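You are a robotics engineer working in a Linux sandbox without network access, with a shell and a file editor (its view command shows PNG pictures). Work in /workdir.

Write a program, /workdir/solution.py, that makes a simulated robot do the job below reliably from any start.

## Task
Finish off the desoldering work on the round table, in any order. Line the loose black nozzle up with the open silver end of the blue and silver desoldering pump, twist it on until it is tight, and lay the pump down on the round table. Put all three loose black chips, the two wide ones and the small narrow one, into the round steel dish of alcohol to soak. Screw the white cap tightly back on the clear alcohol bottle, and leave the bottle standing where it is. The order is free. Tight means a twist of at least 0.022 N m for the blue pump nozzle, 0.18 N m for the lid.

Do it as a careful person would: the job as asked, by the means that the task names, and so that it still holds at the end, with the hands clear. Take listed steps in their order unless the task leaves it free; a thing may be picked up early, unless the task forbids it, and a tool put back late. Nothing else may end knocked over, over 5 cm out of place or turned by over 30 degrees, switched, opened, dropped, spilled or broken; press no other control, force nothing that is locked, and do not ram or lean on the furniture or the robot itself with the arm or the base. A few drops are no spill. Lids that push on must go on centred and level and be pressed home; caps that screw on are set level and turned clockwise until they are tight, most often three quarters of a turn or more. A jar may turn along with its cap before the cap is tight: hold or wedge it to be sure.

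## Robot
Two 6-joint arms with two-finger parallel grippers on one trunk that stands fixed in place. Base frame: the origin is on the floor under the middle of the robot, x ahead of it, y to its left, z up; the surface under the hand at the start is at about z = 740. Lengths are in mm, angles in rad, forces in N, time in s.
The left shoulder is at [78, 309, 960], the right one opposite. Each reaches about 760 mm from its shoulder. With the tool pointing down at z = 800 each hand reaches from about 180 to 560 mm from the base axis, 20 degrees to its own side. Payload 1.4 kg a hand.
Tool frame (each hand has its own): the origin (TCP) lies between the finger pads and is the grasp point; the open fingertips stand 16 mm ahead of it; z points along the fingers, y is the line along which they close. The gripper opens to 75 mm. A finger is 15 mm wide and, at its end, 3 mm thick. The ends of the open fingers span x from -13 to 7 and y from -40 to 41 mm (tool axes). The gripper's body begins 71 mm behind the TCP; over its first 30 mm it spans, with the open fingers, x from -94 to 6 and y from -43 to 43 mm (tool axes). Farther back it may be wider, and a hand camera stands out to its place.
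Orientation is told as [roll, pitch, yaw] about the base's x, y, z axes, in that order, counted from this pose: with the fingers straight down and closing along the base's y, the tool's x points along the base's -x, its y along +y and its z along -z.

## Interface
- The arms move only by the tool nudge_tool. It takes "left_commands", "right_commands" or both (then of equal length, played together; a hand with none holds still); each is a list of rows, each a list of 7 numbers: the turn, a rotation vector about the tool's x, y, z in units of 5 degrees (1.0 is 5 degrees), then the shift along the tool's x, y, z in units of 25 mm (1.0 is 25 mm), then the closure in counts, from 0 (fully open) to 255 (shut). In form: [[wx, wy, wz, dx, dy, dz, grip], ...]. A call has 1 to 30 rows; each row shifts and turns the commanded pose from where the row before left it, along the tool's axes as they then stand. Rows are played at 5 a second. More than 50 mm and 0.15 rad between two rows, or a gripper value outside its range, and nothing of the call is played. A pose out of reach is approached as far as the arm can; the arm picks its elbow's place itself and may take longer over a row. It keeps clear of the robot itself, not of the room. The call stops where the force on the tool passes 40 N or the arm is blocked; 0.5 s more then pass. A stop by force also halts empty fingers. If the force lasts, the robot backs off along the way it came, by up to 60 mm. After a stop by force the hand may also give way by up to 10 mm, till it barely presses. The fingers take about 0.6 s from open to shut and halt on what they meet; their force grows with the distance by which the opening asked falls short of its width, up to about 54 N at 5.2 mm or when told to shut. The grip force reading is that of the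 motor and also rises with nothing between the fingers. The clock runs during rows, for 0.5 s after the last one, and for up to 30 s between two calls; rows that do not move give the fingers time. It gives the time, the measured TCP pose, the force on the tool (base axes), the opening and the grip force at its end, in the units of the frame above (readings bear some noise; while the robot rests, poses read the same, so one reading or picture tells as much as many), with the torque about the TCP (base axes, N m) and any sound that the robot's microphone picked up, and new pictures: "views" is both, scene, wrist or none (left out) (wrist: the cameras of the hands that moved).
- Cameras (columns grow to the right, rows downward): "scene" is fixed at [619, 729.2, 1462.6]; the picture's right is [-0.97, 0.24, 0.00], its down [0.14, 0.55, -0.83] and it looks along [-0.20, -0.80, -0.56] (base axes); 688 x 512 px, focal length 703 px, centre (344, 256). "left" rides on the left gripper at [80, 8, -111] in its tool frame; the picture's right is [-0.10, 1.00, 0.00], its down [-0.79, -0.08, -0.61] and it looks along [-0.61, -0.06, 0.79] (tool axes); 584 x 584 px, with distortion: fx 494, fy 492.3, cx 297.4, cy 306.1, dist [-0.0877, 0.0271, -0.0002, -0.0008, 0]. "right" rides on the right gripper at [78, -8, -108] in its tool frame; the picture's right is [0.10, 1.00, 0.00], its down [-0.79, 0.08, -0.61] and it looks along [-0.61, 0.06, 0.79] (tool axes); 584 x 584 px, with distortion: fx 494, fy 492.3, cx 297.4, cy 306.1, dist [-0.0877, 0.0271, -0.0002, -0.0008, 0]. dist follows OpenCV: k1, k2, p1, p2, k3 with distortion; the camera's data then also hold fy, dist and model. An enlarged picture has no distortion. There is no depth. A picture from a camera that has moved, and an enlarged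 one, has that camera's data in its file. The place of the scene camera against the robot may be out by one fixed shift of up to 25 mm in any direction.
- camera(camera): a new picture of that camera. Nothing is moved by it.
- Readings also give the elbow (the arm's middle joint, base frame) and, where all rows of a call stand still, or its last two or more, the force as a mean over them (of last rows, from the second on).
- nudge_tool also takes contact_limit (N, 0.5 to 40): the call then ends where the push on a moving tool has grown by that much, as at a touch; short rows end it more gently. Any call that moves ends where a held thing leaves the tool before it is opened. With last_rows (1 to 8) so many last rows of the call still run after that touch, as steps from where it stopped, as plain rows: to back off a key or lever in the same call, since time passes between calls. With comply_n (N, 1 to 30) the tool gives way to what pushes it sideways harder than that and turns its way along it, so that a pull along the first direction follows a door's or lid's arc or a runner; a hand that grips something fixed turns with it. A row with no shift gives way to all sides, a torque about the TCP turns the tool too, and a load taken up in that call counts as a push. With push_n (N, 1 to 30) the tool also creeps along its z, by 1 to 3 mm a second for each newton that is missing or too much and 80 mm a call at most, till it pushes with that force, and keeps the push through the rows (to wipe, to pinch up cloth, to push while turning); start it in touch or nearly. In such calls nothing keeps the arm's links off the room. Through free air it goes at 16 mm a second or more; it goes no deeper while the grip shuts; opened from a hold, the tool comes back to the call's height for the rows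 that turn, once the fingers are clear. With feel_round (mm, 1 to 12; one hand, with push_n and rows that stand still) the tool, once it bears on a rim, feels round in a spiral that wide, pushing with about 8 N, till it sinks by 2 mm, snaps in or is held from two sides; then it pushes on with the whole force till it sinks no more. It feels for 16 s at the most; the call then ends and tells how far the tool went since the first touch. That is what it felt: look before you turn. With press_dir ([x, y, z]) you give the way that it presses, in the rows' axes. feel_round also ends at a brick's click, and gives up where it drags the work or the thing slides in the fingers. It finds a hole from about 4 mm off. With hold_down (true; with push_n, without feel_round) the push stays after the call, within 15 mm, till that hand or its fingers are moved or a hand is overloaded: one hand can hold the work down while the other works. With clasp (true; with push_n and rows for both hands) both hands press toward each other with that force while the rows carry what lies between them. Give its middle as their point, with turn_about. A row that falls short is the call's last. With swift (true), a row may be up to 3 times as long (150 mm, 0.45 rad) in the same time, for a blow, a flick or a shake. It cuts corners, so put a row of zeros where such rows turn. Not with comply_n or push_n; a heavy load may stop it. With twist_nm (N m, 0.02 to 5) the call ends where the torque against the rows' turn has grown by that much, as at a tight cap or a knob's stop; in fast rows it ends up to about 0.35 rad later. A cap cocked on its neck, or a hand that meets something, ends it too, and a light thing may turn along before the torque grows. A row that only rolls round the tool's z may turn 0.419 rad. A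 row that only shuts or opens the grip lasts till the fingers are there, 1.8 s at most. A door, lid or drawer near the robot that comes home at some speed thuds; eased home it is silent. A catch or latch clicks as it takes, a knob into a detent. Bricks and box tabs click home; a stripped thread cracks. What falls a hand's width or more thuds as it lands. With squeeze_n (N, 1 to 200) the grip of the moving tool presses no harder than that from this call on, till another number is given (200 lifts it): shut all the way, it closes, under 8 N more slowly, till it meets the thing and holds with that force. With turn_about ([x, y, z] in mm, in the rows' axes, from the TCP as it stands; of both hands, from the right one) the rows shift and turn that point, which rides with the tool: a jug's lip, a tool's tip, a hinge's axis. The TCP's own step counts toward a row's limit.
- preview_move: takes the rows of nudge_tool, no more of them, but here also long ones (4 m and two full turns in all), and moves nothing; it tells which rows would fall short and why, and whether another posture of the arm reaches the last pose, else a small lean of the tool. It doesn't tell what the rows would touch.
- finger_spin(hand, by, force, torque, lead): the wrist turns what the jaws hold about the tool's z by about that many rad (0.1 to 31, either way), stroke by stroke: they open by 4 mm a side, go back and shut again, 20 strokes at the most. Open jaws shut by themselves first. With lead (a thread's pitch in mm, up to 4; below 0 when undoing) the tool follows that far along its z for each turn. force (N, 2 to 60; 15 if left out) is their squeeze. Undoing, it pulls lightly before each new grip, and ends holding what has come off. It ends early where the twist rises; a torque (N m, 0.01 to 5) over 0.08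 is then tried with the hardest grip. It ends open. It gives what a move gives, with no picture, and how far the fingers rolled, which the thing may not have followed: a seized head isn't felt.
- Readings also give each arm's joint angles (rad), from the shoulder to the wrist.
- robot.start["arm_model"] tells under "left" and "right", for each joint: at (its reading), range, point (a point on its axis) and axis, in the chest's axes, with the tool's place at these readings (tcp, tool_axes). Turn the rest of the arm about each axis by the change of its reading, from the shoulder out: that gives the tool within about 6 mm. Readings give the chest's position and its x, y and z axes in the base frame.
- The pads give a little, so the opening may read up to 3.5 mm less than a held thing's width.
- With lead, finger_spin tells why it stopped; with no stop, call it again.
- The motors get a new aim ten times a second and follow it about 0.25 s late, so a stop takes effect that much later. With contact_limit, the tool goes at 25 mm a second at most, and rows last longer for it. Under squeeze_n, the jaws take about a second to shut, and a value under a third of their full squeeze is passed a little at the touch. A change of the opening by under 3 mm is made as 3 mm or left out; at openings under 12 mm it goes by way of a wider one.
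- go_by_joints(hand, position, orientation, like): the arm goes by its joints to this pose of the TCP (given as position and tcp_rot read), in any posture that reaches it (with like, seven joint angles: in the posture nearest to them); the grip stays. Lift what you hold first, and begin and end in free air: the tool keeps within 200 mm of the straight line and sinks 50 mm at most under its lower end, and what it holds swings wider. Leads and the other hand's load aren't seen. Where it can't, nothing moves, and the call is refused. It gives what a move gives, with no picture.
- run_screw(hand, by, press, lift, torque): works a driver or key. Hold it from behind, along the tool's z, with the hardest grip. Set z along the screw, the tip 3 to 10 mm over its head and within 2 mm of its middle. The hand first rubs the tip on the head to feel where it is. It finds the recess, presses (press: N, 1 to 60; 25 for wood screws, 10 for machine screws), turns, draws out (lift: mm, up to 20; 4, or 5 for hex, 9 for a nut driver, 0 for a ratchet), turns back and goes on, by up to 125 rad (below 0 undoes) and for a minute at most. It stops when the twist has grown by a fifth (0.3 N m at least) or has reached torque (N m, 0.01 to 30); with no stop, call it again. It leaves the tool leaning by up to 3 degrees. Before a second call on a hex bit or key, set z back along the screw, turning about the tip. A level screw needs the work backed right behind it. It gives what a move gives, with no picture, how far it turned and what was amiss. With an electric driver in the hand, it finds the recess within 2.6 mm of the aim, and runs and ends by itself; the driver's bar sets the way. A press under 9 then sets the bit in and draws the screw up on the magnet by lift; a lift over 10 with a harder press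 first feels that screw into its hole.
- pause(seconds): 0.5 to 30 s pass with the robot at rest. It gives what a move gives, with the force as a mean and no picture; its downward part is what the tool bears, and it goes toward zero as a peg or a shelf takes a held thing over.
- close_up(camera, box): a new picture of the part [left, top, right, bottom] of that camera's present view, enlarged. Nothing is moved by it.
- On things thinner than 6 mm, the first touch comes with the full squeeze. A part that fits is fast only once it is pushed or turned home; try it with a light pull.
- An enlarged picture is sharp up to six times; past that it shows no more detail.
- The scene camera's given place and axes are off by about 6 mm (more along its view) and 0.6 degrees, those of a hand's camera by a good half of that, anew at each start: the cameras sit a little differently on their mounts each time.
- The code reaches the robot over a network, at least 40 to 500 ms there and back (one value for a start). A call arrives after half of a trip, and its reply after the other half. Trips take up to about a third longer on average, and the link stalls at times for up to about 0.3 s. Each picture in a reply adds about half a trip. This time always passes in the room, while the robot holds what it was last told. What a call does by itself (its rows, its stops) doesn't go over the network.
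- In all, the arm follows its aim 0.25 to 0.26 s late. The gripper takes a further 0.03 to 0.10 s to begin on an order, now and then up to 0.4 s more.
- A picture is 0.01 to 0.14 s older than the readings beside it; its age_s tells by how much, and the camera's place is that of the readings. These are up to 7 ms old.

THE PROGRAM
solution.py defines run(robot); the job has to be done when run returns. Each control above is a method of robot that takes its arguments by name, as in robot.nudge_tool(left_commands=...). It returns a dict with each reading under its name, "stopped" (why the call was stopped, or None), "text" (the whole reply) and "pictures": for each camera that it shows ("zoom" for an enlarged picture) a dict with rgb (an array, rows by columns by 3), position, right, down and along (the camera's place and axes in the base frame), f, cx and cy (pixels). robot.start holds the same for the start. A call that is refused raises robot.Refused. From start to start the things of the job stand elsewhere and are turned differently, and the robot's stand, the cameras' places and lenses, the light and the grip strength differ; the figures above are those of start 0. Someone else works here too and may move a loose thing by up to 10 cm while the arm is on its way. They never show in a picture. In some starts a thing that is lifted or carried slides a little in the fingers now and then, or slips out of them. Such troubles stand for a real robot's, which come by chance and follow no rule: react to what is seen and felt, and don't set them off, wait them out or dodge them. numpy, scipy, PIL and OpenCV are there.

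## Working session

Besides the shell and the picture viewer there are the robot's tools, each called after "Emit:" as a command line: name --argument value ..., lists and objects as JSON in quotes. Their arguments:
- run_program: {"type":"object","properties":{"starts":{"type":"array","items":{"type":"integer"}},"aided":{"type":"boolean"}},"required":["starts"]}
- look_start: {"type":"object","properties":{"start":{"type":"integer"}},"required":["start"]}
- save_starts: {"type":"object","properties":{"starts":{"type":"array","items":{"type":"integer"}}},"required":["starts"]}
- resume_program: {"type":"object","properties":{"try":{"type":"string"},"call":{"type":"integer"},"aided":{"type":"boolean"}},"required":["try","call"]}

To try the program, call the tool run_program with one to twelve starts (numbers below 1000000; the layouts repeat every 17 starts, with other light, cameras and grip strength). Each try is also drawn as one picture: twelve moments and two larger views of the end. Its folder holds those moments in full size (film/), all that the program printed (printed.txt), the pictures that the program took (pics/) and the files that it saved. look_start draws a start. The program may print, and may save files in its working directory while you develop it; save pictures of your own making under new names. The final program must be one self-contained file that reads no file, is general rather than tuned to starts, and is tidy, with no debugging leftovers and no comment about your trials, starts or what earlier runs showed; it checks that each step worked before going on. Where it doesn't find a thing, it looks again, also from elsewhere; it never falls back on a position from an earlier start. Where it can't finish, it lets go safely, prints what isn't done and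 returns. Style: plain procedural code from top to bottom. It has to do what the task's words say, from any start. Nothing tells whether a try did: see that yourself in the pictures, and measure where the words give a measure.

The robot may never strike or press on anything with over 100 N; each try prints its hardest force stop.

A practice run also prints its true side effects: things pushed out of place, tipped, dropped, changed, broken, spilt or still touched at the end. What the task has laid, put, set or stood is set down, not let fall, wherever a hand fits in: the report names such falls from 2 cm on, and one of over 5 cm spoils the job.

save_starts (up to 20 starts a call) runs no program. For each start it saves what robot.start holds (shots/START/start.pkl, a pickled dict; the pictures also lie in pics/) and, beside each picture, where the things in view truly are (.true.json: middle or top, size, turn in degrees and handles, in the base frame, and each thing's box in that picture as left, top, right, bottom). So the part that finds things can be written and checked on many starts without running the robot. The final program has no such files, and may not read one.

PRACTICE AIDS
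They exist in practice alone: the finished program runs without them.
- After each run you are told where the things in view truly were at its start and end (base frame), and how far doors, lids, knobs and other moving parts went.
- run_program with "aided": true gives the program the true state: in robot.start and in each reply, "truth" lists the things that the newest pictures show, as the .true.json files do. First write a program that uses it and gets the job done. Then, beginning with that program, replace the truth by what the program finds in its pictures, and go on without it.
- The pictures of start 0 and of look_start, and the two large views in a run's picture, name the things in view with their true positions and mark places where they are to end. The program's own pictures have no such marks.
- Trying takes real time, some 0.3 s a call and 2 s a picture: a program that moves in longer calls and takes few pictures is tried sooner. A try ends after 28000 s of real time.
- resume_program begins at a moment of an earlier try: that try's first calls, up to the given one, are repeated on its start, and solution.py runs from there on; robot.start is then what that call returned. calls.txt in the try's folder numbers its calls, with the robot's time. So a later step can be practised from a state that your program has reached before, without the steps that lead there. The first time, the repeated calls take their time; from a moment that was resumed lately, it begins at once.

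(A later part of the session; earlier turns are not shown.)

```bash
cd /workdir/dev; cat p/g_find.py p/h_fit.py
```

```text
# ---------------------------------------------------------------- finding things

FINGER = np.array([[16, -6, 3], [4, -16, 4.5], [-8, -27, 6.5], [-20, -38, 12], [-31, -47, 17],
                   [-43, -68, 22], [-50, -92, 25], [-70, -92, 25]], float)    # z, back x, thickness


def finger_corners(side, width):
    return np.array([[x, side * (width / 2 + y), z] for z, back, thick in FINGER for x in (7, back) for y in (0, thick)])


def prepare(view):
    """Add the picture with the cloth's colour as white, and the part that the own gripper leaves free."""
    rows, columns = view["rgb"].shape[:2]
    free = np.zeros((rows, columns), np.uint8)
    free[3:-3, 3:-3] = 1
    if "hand" in view:
        own = dict(view, C=arms[view["hand"]]["eye"], R=arms[view["hand"]]["eye_axes"])
        body = np.array([[x, y, -58] for x in (7, -94) for y in (-70, 70)], float)
        for corners in (finger_corners(-1, view["width"]), finger_corners(1, view["width"]), body):
            hull = cv2.convexHull(project(own, corners).astype(np.int32))
            cv2.fillConvexPoly(free, hull, 0)
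            cv2.polylines(free, [hull], True, 0, 7)
    grid = state["map"]["grid"][::8, ::8]
    colours = sample(view, grid)[(sample(view, grid, free) > 0) & (state["map"]["known"][::8, ::8] > 0)]
    colours = colours if len(colours) > 30 else view["rgb"].reshape(-1, 3)
    cloth = np.median(colours[colours.mean(1) >= np.percentile(colours.mean(1), 40)], 0)
    return dict(view, tone=(view["rgb"] / cloth).astype(np.float32), free=free.astype(np.float32))


def region(middle, reach, pitch, height):
    count = 2 * int(reach / pitch) + 1
    return level_grid(np.asarray(middle[:2]) - pitch * (count // 2), (count, count), pitch, height)


def correlate(image, kernel):
    return cv2.filter2D(image, -1, kernel.astype(np.float32), borderType=cv2.BORDER_CONSTANT)


def ring_score(view, grid, radius, pitch):
    """For each point of a level grid, how well edges run along a circle round it, and how much of that shows."""
    tone = np.log(blur(sample(view, grid, view["tone"]), 0.8) + 0.1)
    free = cv2.erode((sample(view, grid, view["free"]) > 0.99).astype(np.float32), np.ones((5, 5)))
    gx, gy = (cv2.Sobel(tone, -1, *order, scale=1 / 8) for order in ((0, 1), (1, 0)))
    xx, yy, xy = (gx * gx).sum(2), (gy * gy).sum(2), (gx * gy).sum(2)
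    weight = free / (xx + yy + 0.035 ** 2)
    offsets = np.arange(-int(radius / pitch) - 3, int(radius / pitch) + 4) * pitch
    x, y = np.meshgrid(offsets, offsets, indexing="ij")
    ring = np.exp(-0.5 * ((np.hypot(x, y) - radius) / (0.7 * pitch)) ** 2).astype(np.float32)
    ring /= ring.sum()
    angle = 2 * np.arctan2(y, x)
    score = correlate((xx - yy) * weight, ring * np.cos(angle)) + correlate(2 * xy * weight, ring * np.sin(angle))
    return score, correlate(free, ring)


def best_point(score, grid):
    """The grid's point with the highest score, finer than the grid, and that score."""
    i, j = np.unravel_index(score[1:-1, 1:-1].argmax(), (len(score) - 2, score.shape[1] - 2))
    i, j = i + 1, j + 1
    steps = np.clip([peak_offset(*score[i - 1:i + 2, j]), peak_offset(*score[i, j - 1:j + 2])], -1, 1)
    return at_height(grid[i, j, :2] + steps * (grid[1, 0, 0] - grid[0, 0, 0]), 0), float(score[i, j])


def find_rings(views, rings, middle, reach, pitch):
    """The place of an upright round thing with edges at rings (height, radius), and how clearly it shows."""
    margin = max(radius for _, radius in rings) + 3 * pitch
    total = shown = 0
    for height, radius in rings:
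        grid = region(middle, reach + margin, pitch, height)
        for view in views:
            score, seen = ring_score(view, grid, radius, pitch)
            total, shown = total + score, shown + seen
    score = total / (shown + 0.15 * len(rings) * np.sqrt(len(views)))
    score[np.linalg.norm(grid[..., :2] - middle[:2], axis=2) > reach] = 0
    return best_point(score, grid)


def top_view(views, grid):
    """The middle value of what the views show on a level grid; not a number where none shows it."""
    layers = np.array([np.where(sample(view, grid, view["free"])[..., None] > 0.99, sample(view, grid, view["tone"]), np.nan)
                       for view in views])
    middle = np.maximum(np.isfinite(layers).sum(0) - 1, 0) // 2
    return np.take_along_axis(np.sort(layers, 0), middle[None], 0)[0]


def features(views, grid):
    """How black, how deep blue and how unlike the cloth the top view is, and where it shows the table."""
    tone = top_view(views, grid)
    known = np.isfinite(tone[..., 0]) & (np.linalg.norm(grid[..., :2] - state["table"][:2], axis=2) < TABLE_RADIUS - 2)
    red, green, blue = np.nan_to_num(tone).transpose(2, 0, 1)
    grey = (red + green + blue) / 3
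    bluish = np.clip(6 * (blue - red) / (blue + red + 0.15) - 1.2, 0, 1)
    reddish = np.clip(8 * (red - green) / (red + green + 0.1) - 0.3, 0, 1)
    return dict(black=np.clip((0.62 - grey) / 0.27, 0, 1) * (1 - bluish) * (1 - reddish),
                blue=bluish * np.clip((1.05 - blue) / 0.2, 0, 1),
                other=np.clip(np.maximum((0.85 - grey) / 0.2, 12 * (green - red) - 0.3), 0, 1),
                known=known.astype(np.float32))


def box(x0, x1, y0, y1):
    return lambda x, y: np.maximum(np.maximum(x0 - x, x - x1), np.maximum(y0 - y, y - y1))


def around(outside, near, far):
    return lambda x, y: np.maximum(near - outside(x, y), outside(x, y) - far)


def wide_body(x, y):
    return np.minimum(box(-15.5, 15.5, -5, 5)(x, y), box(-8.5, 8.5, 0, 11)(x, y))


def narrow_body(x, y):
    return box(-9.5, 9.5, -3.2, 3.2)(x, y)


def nozzle_body(x, y):
    return np.hypot(x, y) - 9.5


# Things as they look from above: the height of that view, their reach, and (feature, weight, part),
# where a part is a function that gives the distance outside it.
LOOKS = {
    "wide chip": (3.0, 32, [("black", 1.0, wide_body), ("black", -0.7, around(wide_body, 0.5, 5)),
                            ("other", -0.45, around(box(-15.5, 15.5, -17.5, 11), 4, 10))]),
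    "narrow chip": (4.0, 20, [("black", 1.0, narrow_body), ("black", -0.6, around(narrow_body, 0.5, 5)),
                              ("black", -1.0, around(narrow_body, 5, 10)),
                              ("black", -0.4, lambda x, y: box(11, 15, -3, 3)(np.abs(x), y))]),
    "nozzle": (6.0, 17, [("black", 1.0, nozzle_body), ("black", -1.0, around(nozzle_body, 1, 6))]),
    "pump": (10.0, 86, [("blue", 0.5, box(9, 62, -10, 10)), ("blue", -0.5, around(box(9, 76, -10, 10), 0.5, 7)),
                        ("black", 0.2, box(64, 76, -8, 8)), ("other", 0.3, box(-76, 8, -10, 10)),
                        ("other", -0.2, around(box(-76, 76, -10, 10), 1, 7))]),
}


def find_flat(views, kind, middle, reach, pitch, yaws, taken=()):
    """The place and turn of a low thing near middle, and how well it matches.

    taken lists (place, radius) of patches in which it is not to be sought.
    """
    height, extent, parts = LOOKS[kind]
    grid = region(middle, reach + extent, pitch, height)
    seen = features(views, grid)
    offsets = np.arange(-int(extent / pitch), int(extent / pitch) + 1) * pitch
    x, y = np.meshgrid(offsets, offsets, indexing="ij")
    allowed = np.linalg.norm(grid[..., :2] - middle[:2], axis=2) <= reach
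    for place, radius in taken:
        allowed &= np.linalg.norm(grid[..., :2] - place[:2], axis=2) > radius
    found = []
    for yaw in yaws:
        score, shown = 0, 1
        for feature, weight, part in parts:
            inside = np.clip(0.5 - part(x * np.cos(yaw) + y * np.sin(yaw), y * np.cos(yaw) - x * np.sin(yaw)) / pitch, 0, 1)
            share = correlate(seen["known"], inside / inside.sum())
            score = score + weight * correlate(seen[feature] * seen["known"], inside / inside.sum()) / (share + 0.01)
            shown = shown + abs(weight) * (share - 1) / 2
        found.append((*best_point(score * np.clip(shown / 0.8, 0, 1) * allowed, grid), yaw))
    place, score, yaw = max(found, key=lambda entry: entry[1])
    return dict(kind=kind, place=place, yaw=yaw, score=score)


def refine_flat(views, thing, reach=5.0, span=0.2):
    yaws = thing["yaw"] + (np.linspace(-span, span, 11) if len(TURNS[thing["kind"]]) > 1 else np.zeros(1))
    return find_flat(views, thing["kind"], thing["place"], reach, 1.0 if thing["kind"] == "pump" else 0.5, yaws)


RINGS = {"dish": [(46, 41), (46, 44)], "bottle": [(66, 26.25), (75, 26.25), (92.5, 26)], "cap": [(15.5, 13.7)]}
SIZES = {"dish": (45, 47), "bottle": (27, 138), "cap": (15, 17), "nozzle": (11, 28), "pump": (11, 24),
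         "wide chip": (19, 6), "narrow chip": (10, 7), "fallen cap": (15, 17), "fallen nozzle": (14, 21)}    # radius and height
TURNS = {"pump": np.arange(60) * np.pi / 30, "wide chip": np.arange(24) * np.pi / 12,
         "narrow chip": np.arange(12) * np.pi / 12, "nozzle": [0.0]}


def footprint(thing):
    """Upright cylinders (place, radius, height) that hold a thing."""
    steps = np.arange(-94, 72, 8.5) if thing["kind"] == "pump" else [0.0]
    return [(thing["place"] + step * heading(thing["yaw"]), *SIZES[thing["kind"]]) for step in steps]


def find(views, kind, middle, reach, others=()):
    """The best match for a kind of thing within reach of a point, away from other things."""
    if kind in RINGS:
        place, score = find_rings(views, RINGS[kind], middle, reach, 1.5)
        return dict(kind=kind, place=find_rings(views, RINGS[kind], place, 3, 0.5)[0], yaw=0.0, score=score)
    taken = [(place, radius + 3) for other in others for place, radius, _ in footprint(other)]
    return refine_flat(views, find_flat(views, kind, middle, reach, 2.5 if kind == "pump" else 1.5, TURNS[kind], taken))


# The outline of the nozzle's black part round the middle of its ring, and the ways in which the
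# nozzle can rest: on its foot or on its ring and its tip.  Each is (kind, tilt, the ring's height, yaw).
NOZZLE_BLACK = np.array([radius * heading(angle) + along * UP for radius, along in ((9.9, -2.3), (9.9, 2.3), (3.2, 8.2))
                         for angle in np.arange(16) * np.pi / 8])
NOZZLE_RESTS = [("nozzle", 0.0, 2.3, 0.0)] + [("fallen nozzle", 1.92, 10.1, yaw) for yaw in np.arange(48) * np.pi / 24]


def fit_nozzle(views, middle):
    """How and where the nozzle rests near a point, by the outline of its black part in each view."""
    pitch, level = 0.7, 7.0
    grid = region(middle, 36, pitch, level)
    near = np.linalg.norm(grid[..., :2] - middle[:2], axis=2) < 14
    parts = [(view, features([view], grid)) for view in views]
    parts = [(view, seen) for view, seen in parts if seen["known"].mean() > 0.3]
    found = []
    for kind, tilt, height, yaw in NOZZLE_RESTS:
        points = at_height(middle, height) + NOZZLE_BLACK @ (turn(yaw * UP) @ turn([0, tilt, 0])).T
        score, shown = np.zeros(grid.shape[:2]), 0.5
        for view, seen in parts:
            corners = (on_level(view, project(view, points), level) - middle)[:, 1::-1] / pitch + 40
            inside = cv2.fillConvexPoly(np.zeros((81, 81), np.uint8), cv2.convexHull(corners.round().astype(np.int32)), 1)
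            outside = cv2.dilate(inside, np.ones((9, 9))) - inside
            kernel = inside / inside.sum() - outside / outside.sum()
            score += correlate((seen["black"] ** 2 - 0.5) * seen["known"], kernel)
            shown += correlate(seen["known"], np.abs(kernel) / 2)
        place, match = best_point(score / shown * near, grid)
        found.append(dict(kind=kind, place=place, yaw=yaw, score=match))
    return max(found, key=lambda thing: thing["score"])


def find_on_table(views, kind, others):
    """The best match for a kind of thing anywhere on the table.  The cap and the nozzle may have fallen over."""
    found = []
    for _ in range(4 if kind == "nozzle" else 1):
        found.append(find(views, kind, state["table"], TABLE_RADIUS + 10, others + found))
    if kind == "nozzle":
        return max((fit_nozzle(views, patch["place"]) for patch in found), key=lambda thing: thing["score"])
    if kind == "cap" and np.median(top_view(views, region(found[0]["place"], 3.5, 1.0, 15.5))) < 0.8:
        return dict(found[0], kind="fallen cap")    # its shaded inside shows
    return found[0]


# ---------------------------------------------------------------- fitting round things to their edges

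def outline(view, origin, axis, shape):
    """Points on the edges that a round thing shows to a view, and the edges' directions there.

    Each entry of shape is (kind, radius, place along the axis[, second place]); kind is a
    "whole" ring, its "near" or "far" part, or the two "sides" of a cylinder.
    """
    towards = view["C"] - origin
    towards = towards - axis * (towards @ axis)
    front, across = unit(towards), np.cross(axis, unit(towards))
    points, directions = [], []
    for kind, radius, *along in shape:
        limit = np.arccos(min(radius / norm(towards), 0.9))
        if kind == "sides":
            places, angles = np.tile(np.linspace(*along, 12), 2), np.repeat([limit, -limit], 12)
        else:
            angles = {"whole": np.linspace(-np.pi, np.pi, 48, endpoint=False), "near": np.linspace(-limit, limit, 24),
                      "far": np.linspace(limit, 2 * np.pi - limit, 24)}[kind]
            places = np.full(len(angles), along[0])
        spokes = np.outer(np.cos(angles), front) + np.outer(np.sin(angles), across)
        points.append(origin + np.outer(places, axis) + radius * spokes)
        directions.append(np.tile(axis, (len(angles), 1)) if kind == "sides" else np.cross(axis, spokes))
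    return np.vstack(points), np.vstack(directions)


def edge_normals(view, points, directions):
    """The pixels of an outline's points, the outline's normals there, and the size of a pixel in mm."""
    pixels = project(view, points)
    tangents = project(view, points + 0.1 * directions) - pixels
    normals = tangents[:, ::-1] * [1, -1] / (np.linalg.norm(tangents, axis=1)[:, None] + 1e-9)
    return pixels, normals, norm(points.mean(0) - view["C"]) / view["K"][0, 0]


def edge_scores(view, points, directions, shifts):
    """For each of some shifts of an outline, how well it then lies on edges."""
    _, normals, pixel_size = edge_normals(view, points, directions)
    tone = np.sqrt(blur(view["tone"], 0.25 / pixel_size))
    pixels = project(view, points + shifts[:, None])
    sides = [(pixels + side / pixel_size * normals).astype(np.float32) for side in (-0.4, 0.4)]
    inner, outer = (cv2.remap(tone, side, None, cv2.INTER_LINEAR, borderMode=cv2.BORDER_REPLICATE) for side in sides)
    strength = np.linalg.norm(outer - inner, axis=2) * cv2.remap(view["free"], sides[0], None, cv2.INTER_LINEAR)
    return (strength / (strength + 0.06)).mean(1)


def find_edges(view, points, directions, reach):
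    """For points of an outline: the nearby edge's pixel, its normal in mm per pixel, and its weight."""
    pixels, normals, pixel_size = edge_normals(view, points, directions)
    steps = np.arange(-int(reach / pixel_size) - 3, int(reach / pixel_size) + 4)
    profiles, free = 0, 1
    for slide in (-2, -1, 0, 1, 2):
        places = ((pixels + slide * normals[:, ::-1] * [1, -1])[:, None] + steps[:, None] * normals[:, None]).astype(np.float32)
        profiles = profiles + cv2.remap(view["tone"], places[..., 0], places[..., 1], cv2.INTER_LINEAR) / 5
        free = free * cv2.remap(view["free"], places[..., 0], places[..., 1], cv2.INTER_LINEAR)
    profiles = np.sqrt(cv2.GaussianBlur(profiles, (5, 1), 0.9))
    strength = np.linalg.norm(profiles[:, 2:] - profiles[:, :-2], axis=2) * (free[:, 1:-1] > 0.99)
    favoured = np.minimum(strength, 0.05 + 0.2 * strength) * np.exp(-0.5 * (steps[1:-1] * pixel_size / reach) ** 2)
    best = favoured[:, 1:-1].argmax(1) + 1
    before, peak, after = (strength[np.arange(len(best)), best + k] for k in (-1, 0, 1))
    offsets = steps[best + 1] + np.clip(0.5 * (after - before) / np.maximum(2 * peak - after - before, 1e-6), -1, 1)
    return pixels + offsets[:, None] * normals, normals * pixel_size, peak / (peak + 0.03)


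def fit_round(views, shape, origin, axis, spread):
    """Place a round thing by its edges.  Returns its origin, its axis and the share of edges that agree.

    spread tells how far the origin (three values, mm) and the axis (rad) may be from the guess.
    """
    axis = unit(axis)
    tilts = np.linalg.svd(axis[None])[2][1:]

    def placed(x):
        return origin + x[:3] * spread[:3], unit(axis + spread[3] * x[3:] @ tilts)

    def misfit(x):
        return np.concatenate([((project(view, outline(view, *placed(x), shape)[0]) - pixels) * normals).sum(1)
                               for view, (pixels, normals, _) in zip(views, edges)])

    steps = np.arange(-3 * spread[:3].max(), 3 * spread[:3].max(), 0.4)
    starts = np.array(list(product(steps, steps))) @ np.linalg.pinv(views[0]["R"][:, :2].T * spread[:3]).T
    starts = starts[np.linalg.norm(starts, axis=1) < 3]
    scores = np.mean([edge_scores(view, *outline(view, origin, axis, shape), starts * spread[:3]) for view in views], 0)
    x = np.r_[starts[np.argmax(scores - 0.004 * (starts ** 2).sum(1))], 0, 0]
    for reach in (1.2, 0.7, 0.5):
        edges = [find_edges(view, *outline(view, *placed(x), shape), reach) for view in views]
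        weights, limit = np.concatenate([edge[2] for edge in edges]), 0.5 * reach
        x = x + least_squares(lambda change: np.r_[weights * limit * np.tanh(misfit(x + change) / limit), 0.3 * (x + change)],
                              np.zeros(5), max_nfev=15).x
    return *placed(x), float(np.mean((np.abs(misfit(x)) < 0.3) & (weights > 0.35)))


def from_tool(view):
    """A hand's view in that hand's tool frame."""
    return dict(view, C=arms[view["hand"]]["eye"], R=arms[view["hand"]]["eye_axes"])
```

```bash
cd /workdir/dev; cat p/i_space.py p/j_look.py p/k_pick.py
```

```text
# ---------------------------------------------------------------- keeping clear

CLUTTER_HEIGHT = 32.0              # the tools and leads that lie about stay under this
TRUNK_FRONT = 165.0                # the robot's own body stays behind this x
CAMERA = np.array([87.0, 0.0, -122.0])


def hand_points(width):
    """Points all over a hand that is open by width, in its tool frame."""
    points = []
    for z in np.arange(TIP, -70, -5.0):
        back, thick = (np.interp(-z, -FINGER[:, 0], FINGER[:, k]) for k in (1, 2))
        points += [[x, side * (width / 2 + y), z]
                   for x, y, side in product(np.linspace(7, back, int((7 - back) / 12) + 2), (0, thick), (-1, 1))]
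    points += product(np.linspace(7, -94, 7), np.linspace(-44, 44, 7), (-58, -100, -150, -200))
    points += [CAMERA + [27, 35, 27] * unit(way) for way in product((-1, 0, 1), repeat=3) if any(way)]
    return np.array(points + [[30, 0, -115]])


def body_points(thing):
    """Points all over a thing as it lies on the table."""
    return np.array([place + radius * heading(angle) + height * UP for place, radius, top in footprint(thing)
                     for angle in np.arange(8) * np.pi / 4 for height in (0, top)])


def obstacles(leave_out=None):
    """The things on the table as upright tubes: x, y, inner radius, outer radius, height."""
    return np.array([[*place[:2], -np.inf, radius, height] for thing in state["things"] if thing is not leave_out
                     for place, radius, height in footprint(thing)]).reshape(-1, 5)


def room(points, tubes):
    """How far points stay from the tubes."""
    radial = np.linalg.norm(points[:, None, :2] - tubes[:, :2], axis=2)
    beside = np.maximum(radial - tubes[:, 3], tubes[:, 2] - radial)
    return np.maximum(beside, points[:, 2:] - TABLE_Z - tubes[:, 4]).min(initial=np.inf)


def edge_room(points):
    return TABLE_RADIUS - np.linalg.norm((points - state["table"])[..., :2], axis=-1)


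def table_places(margin):
    """Places all over the table, at least margin from its edge."""
    places = region(state["table"], TABLE_RADIUS, 25.0, 0.0).reshape(-1, 3).astype(float)
    return places[edge_room(places) > margin]


def map_clutter(views):
    """Note where the table bears anything but the things of the job."""
    grid = region(state["table"], TABLE_RADIUS, 2.0, 8.0)
    seen = features(views, grid)
    other = cv2.morphologyEx((seen["other"] * seen["known"] > 0.8).astype(np.uint8), cv2.MORPH_OPEN, np.ones((2, 2)))
    points = grid[::2, ::2][other[::2, ::2] > 0]
    tubes = obstacles()
    apart = np.linalg.norm(points[:, None, :2] - tubes[:, :2], axis=2) > tubes[:, 3] + np.clip(0.7 * tubes[:, 4], 12, 35)
    state["clutter"] = cKDTree(points[apart.all(1) & (edge_room(points) > 18), :2])


def clutter_room(points):
    """How far the low ones of some points stay from the clutter."""
    return state["clutter"].query(points[points[:, 2] < TABLE_Z + CLUTTER_HEIGHT, :2])[0].min(initial=np.inf)


def raised(hand, q, level):
    position, rotation = true_chain(hand, q)[:2]
    return q if position[2] >= level else solve_joints(hand, np.r_[position[:2], level], rotation, q, margin=0.08)[0]


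def hand_and_load(hand):
    """Points all over a hand and what it holds, in its tool frame."""
    held = arms[hand]["held"]
    return np.vstack([hand_points(opening(hand))] + ([held["points"]] if held else []))


def placed_at(points, position, rotation):
    return position + points @ rotation.T


def go(hand, q):
    """Go up, across and down to the joint readings q, no higher than it takes to pass over everything."""
    if q is None:
        raise Trouble(f"the {hand} arm cannot reach a place it needs")
    other = other_than(hand)
    other_hand = [[x, y, -np.inf, 8, z - TABLE_Z] for x, y, z in placed_at(hand_and_load(other)[::3], *tool_pose(other))]
    tubes = np.vstack([obstacles(), other_hand, [0, 0, -np.inf, np.inf, CLUTTER_HEIGHT]])
    points, start, options = hand_and_load(hand), read_joints(hand), []
    for level in np.arange(TABLE_Z + 60, TABLE_Z + 320, 20):
        first, last = raised(hand, start, level), raised(hand, q, level)
        free = min(room(placed_at(points, *true_chain(hand, joints)[:2]), tubes) for joints in np.linspace(first, last, 30))
        options.append((free, first, last))
        if free > 18:
            break
    free, first, last = max(options, key=lambda option: round(option[0]))
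    if free < 0:
        raise Trouble(f"the way of the {hand} hand is blocked")
    if first is not start:
        line(hand, *true_chain(hand, first)[:2])
    swing(hand, last, 0.6 if arms[hand]["held"] else 1.0)
    if last is not q:
        line(hand, *true_chain(hand, q)[:2])
    check_arrival(hand, true_chain(hand, q)[0], 30)


def travel(hand, position, rotation):
    go(hand, posture(hand, position, rotation, 0.01))


def park(hand):
    """Swing an arm out to its side, where it hides none of the table from the scene camera."""
    side = 1.0 if hand == "left" else -1.0
    position = np.array([135.0, side * 490, 1010.0])
    if norm(tool_pose(hand)[0] - position) > 30:
        travel(hand, position, attitude(side * 1.2))


# ---------------------------------------------------------------- keeping track of the things

KINDS = ["dish", "bottle", "cap", "pump", "nozzle", "wide chip", "wide chip", "narrow chip"]

# How well a thing must match when it is sought in several pictures.
FOUND = {"dish": 0.45, "bottle": 0.33, "cap": 0.5, "pump": 0.54, "nozzle": 0.57, "wide chip": 0.5, "narrow chip": 0.62,
         "fallen cap": 0.5, "fallen nozzle": 0.51}

# How well it must match in one picture from close by, and within how many mm of its place.
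STILL_THERE = {"dish": (0.35, 8), "bottle": (0.5, 8), "cap": (0.65, 5), "pump": (0.3, 8), "nozzle": (0.65, 5),
               "wide chip": (0.3, 3), "narrow chip": (0.35, 3), "fallen cap": (0.5, 6), "fallen nozzle": (0.3, 8)}

# The edges of the round things, as fit_round takes them, from the middle of the foot or the mouth.
SHAPES = {
    "cap": [("far", 13.6, 15.5), ("near", 14.0, 0.0)],
    "fallen cap": [("far", 14.0, 15.5), ("near", 13.8, 0.5)],
    "bottle": [("whole", 24.85, 70.1), ("sides", 26.05, 30, 88), ("far", 25.4, 94.9), ("near", 13.7, 116)],
    "cap on bottle": [("sides", 13.8, 2, 14), ("near", 13.8, 0), ("near", 13.6, 15.5)],
    "nozzle": [("near", 9.84, 0), ("far", 9.96, 4.67), ("whole", 1.99, 26.3), ("whole", 0.9, 26.3),
               ("sides", 3.18, 13, 21), ("near", 3.2, 10.5)],
    "mouth": [("whole", 9.25, 0), ("sides", 9.5, -15, -40), ("near", 9.9, -10.35)],
}


def without(view, thing):
    """A view in which the part that a thing covers does not count."""
    hull = cv2.convexHull(project(view, body_points(thing)).clip(-5000, 5000).astype(np.int32))
    return dict(view, free=cv2.fillConvexPoly(view["free"].copy(), hull, 0))


def find_all(views):
    """Find those things on the table that the job still needs."""
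    state["things"] = []
    for kind in state["sought"]:
        thing = find_on_table(views, kind, state["things"])
        if thing["score"] >= FOUND[thing["kind"]]:
            state["things"].append(thing)
            if kind in ("dish", "bottle"):
                views = [without(view, thing) for view in views]
    map_clutter(views)


def look_over_table():
    """New pictures of the whole table, by both hands and the scene camera."""
    views = []
    for hand in HANDS:
        views += [register(view) or view for view in survey_views(hand)]
        park(hand)
    views += [scene_close_up(state["table"] + [-110, dy, 0], 210) for dy in (-130, 130)]
    return [prepare(view) for view in views]


def on_table(kind):
    return any(thing["kind"] == kind for thing in state["things"])


def things_of(kind):
    if not on_table(kind):
        raise Trouble(f"the {kind} was not found")
    return [thing for thing in state["things"] if thing["kind"] == kind]


def thing_of(kind):
    return things_of(kind)[0]


def zoom_on(view, point, reach):
    """An enlarged part of a hand's view that was just taken."""
    half = reach * view["K"][0, 0] / norm(point - view["C"])
    centre = np.clip(project(view, point), half, len(view["rgb"]) - half)
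    zoom = prepare(dict(hand_view(view["hand"], [*(centre - half), *(centre + half)]), C=view["C"], R=view["R"]))
    return dict(zoom, free=np.ones_like(zoom["free"]))


def sight(hand, thing):
    """Make sure from close by that a thing is still in its place.  Returns the hand's view."""
    kind, place, view = thing["kind"], thing["place"], prepare(look(hand))
    least, slack = STILL_THERE[kind]
    if kind in SHAPES:
        height, reach = (85, 50) if kind == "bottle" else (10, 30)
        zoom = zoom_on(view, at_height(place, height), reach)
        place, _, score = fit_round([zoom], SHAPES[kind], place, UP, np.array([2.5, 2.5, 0.01, 0.003]))
        seen = dict(place=place, score=score)
    elif kind in RINGS:
        seen = find([view], kind, place, 12)
    else:
        seen = refine_flat([view], thing, 14) if kind in LOOKS else fit_nozzle([view], place)
        slant = norm((view["C"] - place)[:2]) / (view["C"][2] - TABLE_Z)
        slack += 7 * max(slant - 1, 0)    # at a slant a thing's front passes for its top
    if seen["score"] < least or norm(seen["place"] - thing["place"]) > slack:
        raise Trouble(f"the {kind} is not where it was")
    if kind in SHAPES or kind in RINGS:
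        thing["place"] = seen["place"]
    return view


# ---------------------------------------------------------------- picking up and setting down

HOVER = 60.0
PLAY = 13.0                        # the fingers come down this much wider than the thing
# For each kind: its width between the fingers, their gap over the table, and their squeeze in N.
GRIPS = {"cap": (27.5, 2.0, 30), "nozzle": (19.7, 0.8, 15), "pump": (19.0, 2.0, 45), "wide chip": (31.0, 0.8, 20),
         "narrow chip": (19.0, 0.8, 20), "fallen cap": (27.5, 2.0, 30), "fallen nozzle": (19.7, 2.0, 15)}
# The yaws, against a thing's own, at which the fingers can close on it, unless it is round.
SIDES = {"pump": (0.0, np.pi), "fallen nozzle": (0.0, np.pi), "wide chip": (-np.pi / 2, np.pi / 2),
         "narrow chip": (-np.pi / 2, np.pi / 2, 0.0, np.pi)}
PUMP_GRIP = 28.0                   # the pump is held this far from its middle, clear of its button
PUMP_HALF = 76.5


def span(thing, way):
    """A thing's width between the fingers."""
    crosswise = thing["kind"] == "narrow chip" and abs(np.cos(way[1])) > 0.7
    return 8.0 if crosswise else GRIPS[thing["kind"]][0]


def grasp_pose(thing, way):
    """The tool's pose for holding a thing on the table in a way (hand, yaw against the thing's, lean)."""
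    _, yaw, lean = way
    rotation = attitude(thing["yaw"] + yaw, lean)
    point = thing["place"] - (PUMP_GRIP * heading(thing["yaw"]) if thing["kind"] == "pump" else 0)
    position = point - rotation @ [0.5 + np.clip(8 * lean, -5, 5), 0, TIP]
    position[2] = TABLE_Z + GRIPS[thing["kind"]][1] - min((rotation @ [x, 0, TIP])[2] for x in (7, -6))
    return position, rotation


def grasp_cost(thing, way):
    """How awkward a grasp is; infinite if it is out of reach or the hand would touch something."""
    position, rotation = grasp_pose(thing, way)
    q = posture(way[0], position, rotation)
    if q is None or posture(way[0], position + HOVER * UP, rotation, 0.03) is None:
        return np.inf
    points = placed_at(hand_points(span(thing, way) + PLAY), position, rotation)
    free = room(points, obstacles(thing))
    if free < 1:
        return np.inf
    return 0.25 * max(16 - free, 0) ** 2 + 2 * max(8 - clutter_room(points), 0) + abs(q[5]) + 10 * max(0.9 - q[2], 0)


def cheapest(thing, ways):
    """Of ways (hand, yaw, lean), which are listed with a cost of their own, the least whole cost and its way."""
    failed = [way for kind, way in state["failed"] if kind == thing["kind"]]
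    return min(((cost + grasp_cost(thing, way) + 8 * failed.count(way), way) for cost, way in ways), default=(np.inf, None))


def every_way(thing):
    sides = SIDES.get(thing["kind"], np.arange(8) * np.pi / 4)
    return [(15 * abs(lean - 0.25) + 30 * abs(skew), (hand, side + skew, lean))
            for hand, side, skew, lean in product(HANDS, sides, (0, -0.25, 0.25), (-0.2, 0.0, 0.25, 0.4, 0.55, 0.7))]


def any_yaw(hand, lean):
    return [(0, (hand, yaw, lean)) for yaw in np.arange(24) * np.pi / 12]


def grasp(hand, name, width, squeeze):
    """Shut the fingers on a thing that is so wide."""
    set_grip(hand, 0, squeeze)
    if abs(opening(hand) - width + 0.8) > 2.7:
        raise Trouble(f"the fingers missed the {name}")


def pick_up(thing, way):
    """Take a thing off the table, looking on the way."""
    hand, _, lean = way
    width, squeeze = span(thing, way), GRIPS[thing["kind"]][2]
    position, rotation = grasp_pose(thing, way)
    state["failed"].append((thing["kind"], way))    # until it has worked
    travel(hand, position + HOVER * UP, rotation)
    set_grip(hand, width + PLAY)
    sight(hand, thing)
    position, rotation = grasp_pose(thing, way)
    line(hand, position + 30 * UP, rotation)
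    settle(hand, position + 28 * UP, rotation, 2.5)
    line(hand, position + 7 * UP, rotation, 7)
    if thing["kind"] in SHAPES:
        sight(hand, thing)
    else:
        look(hand)
    position, rotation = grasp_pose(thing, way)
    settle(hand, position + 3 * UP, rotation)
    line(hand, position, rotation, 2, touching=True)
    grasp(hand, thing["kind"], width, squeeze)
    position, rotation = tool_pose(hand)
    position = position + rotation[:, 1] * (rotation[:, 1] @ (grasp_pose(thing, way)[0] - position))
    thing.update(way=way, lean=lean, width=opening(hand), points=(body_points(thing) - position) @ rotation,
                 foot=(thing["place"] - position) @ rotation, axis=UP @ rotation)
    state["things"] = [other for other in state["things"] if other is not thing]
    arms[hand]["held"] = thing
    line(hand, position + 20 * UP, rotation, 5)
    state["failed"].pop()


def let_go(hand, width):
    arms[hand]["held"] = None
    set_grip(hand, width)


def lower(hand, thing):
    """Carry what a hand holds to where the thing is to lie, and open the fingers there."""
    position, rotation = grasp_pose(thing, thing["way"])
    travel(hand, position + HOVER * UP, rotation)
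    look(hand)
    line(hand, position + 10 * UP, rotation, 10)
    settle(hand, position + 6 * UP, rotation, 2.0, 2)
    line(hand, position - 3 * UP, rotation, 2, touching=True)
    check_arrival(hand, position, 8)
    let_go(hand, thing["width"] + PLAY)
    state["things"].append(thing)


def lift(hand, height):
    position, rotation = tool_pose(hand)
    line(hand, position + height * UP, rotation)


def free_spots(thing):
    """A held thing as it could be set down, with a cost for each place: the free and near ones come first."""
    options = []
    for place, yaw in product([thing["place"], *table_places(20)], (0, -0.6, 0.6, -1.2, 1.2)):
        there = dict(thing, place=place, yaw=thing["yaw"] + yaw)
        points = placed_at(thing["points"], *grasp_pose(there, thing["way"]))
        free = min(room(points, obstacles()), clutter_room(points), edge_room(points).min() - 15)
        options.append((3 * max(15 - free, 0) + norm(place - thing["place"]) / 20 + 3 * abs(yaw), there))
    return sorted(options, key=lambda option: option[0])


def set_down(hand):
    """Set what a hand holds down on a free part of the table, near where it was taken."""
    thing = arms[hand]["held"]
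    lower(hand, min(free_spots(thing)[:150], key=lambda option: option[0] + grasp_cost(option[1], thing["way"]))[1])
    lift(hand, HOVER)


def pick_up_anyhow(thing):
    cost, way = cheapest(thing, every_way(thing))
    if cost == np.inf:
        raise Trouble(f"the {thing['kind']} cannot be reached")
    pick_up(thing, way)
    return way[0]


def best_way(thing, ways):
    """The best of some ways to take a thing.  If none will do where it lies, it is shifted for the next attempt."""
    cost, way = cheapest(thing, ways)
    if cost < np.inf:
        return way
    hand = pick_up_anyhow(thing)
    for limit, (cost, there) in product((15, 40), free_spots(thing)):
        if cost < 25 and grasp_cost(there, thing["way"]) < limit and any(grasp_cost(there, way) < limit for _, way in ways):
            lower(hand, there)
            lift(hand, HOVER)
            break
    raise Trouble(f"the {thing['kind']} lay where it could not be taken in the right way")


# ---------------------------------------------------------------- standing fallen things up

TIPPING_LEANS = (-0.55, 0.8)       # a hand can lean so far either way with its fingertips on the table
TIPPINGS = {"fallen nozzle": 1, "fallen cap": 2}    # how often a thing has to be tipped to stand


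def plan_tipping(thing):
    """A held thing as it would lie on a free spot at which the hand can lean all the way over."""
    hand, yaw, _ = thing["way"]
    ways = [(hand, yaw, lean) for lean in (*TIPPING_LEANS, 0.0, thing["lean"])]
    points, options = hand_points(thing["width"] + PLAY), []
    for place, roll in product(table_places(25), np.linspace(-1.6, 1.6, 13)):
        if norm((place - arms[hand]["points"][0])[:2]) < 490:
            there = dict(thing, place=place, yaw=bearing(hand, place) + roll - yaw)
            swept = np.vstack([placed_at(points, *grasp_pose(there, way)) for way in ways])
            free = min(room(swept, obstacles()), clutter_room(swept), edge_room(place) - 18, swept[:, 0].min() - TRUNK_FRONT)
            options.append((free, there))
    for free, there in sorted(options, key=lambda option: -option[0]):
        if free > 5 and all(grasp_cost(there, way) < np.inf for way in ways):
            return there
    raise Trouble(f"there is no room to stand the {thing['kind']} up")


def stand_up(kind):
    """If a thing has fallen over, take it to a free spot, hold it across its rim there and tip it upright."""
    if not on_table("fallen " + kind):
        return
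    thing = thing_of("fallen " + kind)
    pick_up_anyhow(thing)
    hand, yaw, _ = thing["way"]
    thing = plan_tipping(thing)
    lower(hand, thing)
    leans = TIPPING_LEANS if np.cos(yaw) > 0 else TIPPING_LEANS[::-1]
    (begin, begin_rotation), (end, end_rotation) = (grasp_pose(thing, (hand, yaw, lean)) for lean in leans)
    for _ in range(TIPPINGS[thing["kind"]]):
        lift(hand, 4)
        settle(hand, begin + 4 * UP, begin_rotation)
        line(hand, begin, begin_rotation, 2, touching=True)
        grasp(hand, thing["kind"], GRIPS[kind][0], GRIPS[kind][2])
        lift(hand, 12)
        settle(hand, end + 12 * UP, end_rotation, 2.0)
        line(hand, end, end_rotation, 2, touching=True)
        set_grip(hand, thing["width"] + PLAY)
    lift(hand, HOVER)
    park(hand)
    set_grip(hand, 75)
    find_all(look_over_table())
    if not on_table(kind):
        raise Trouble(f"the {kind} does not stand")
```

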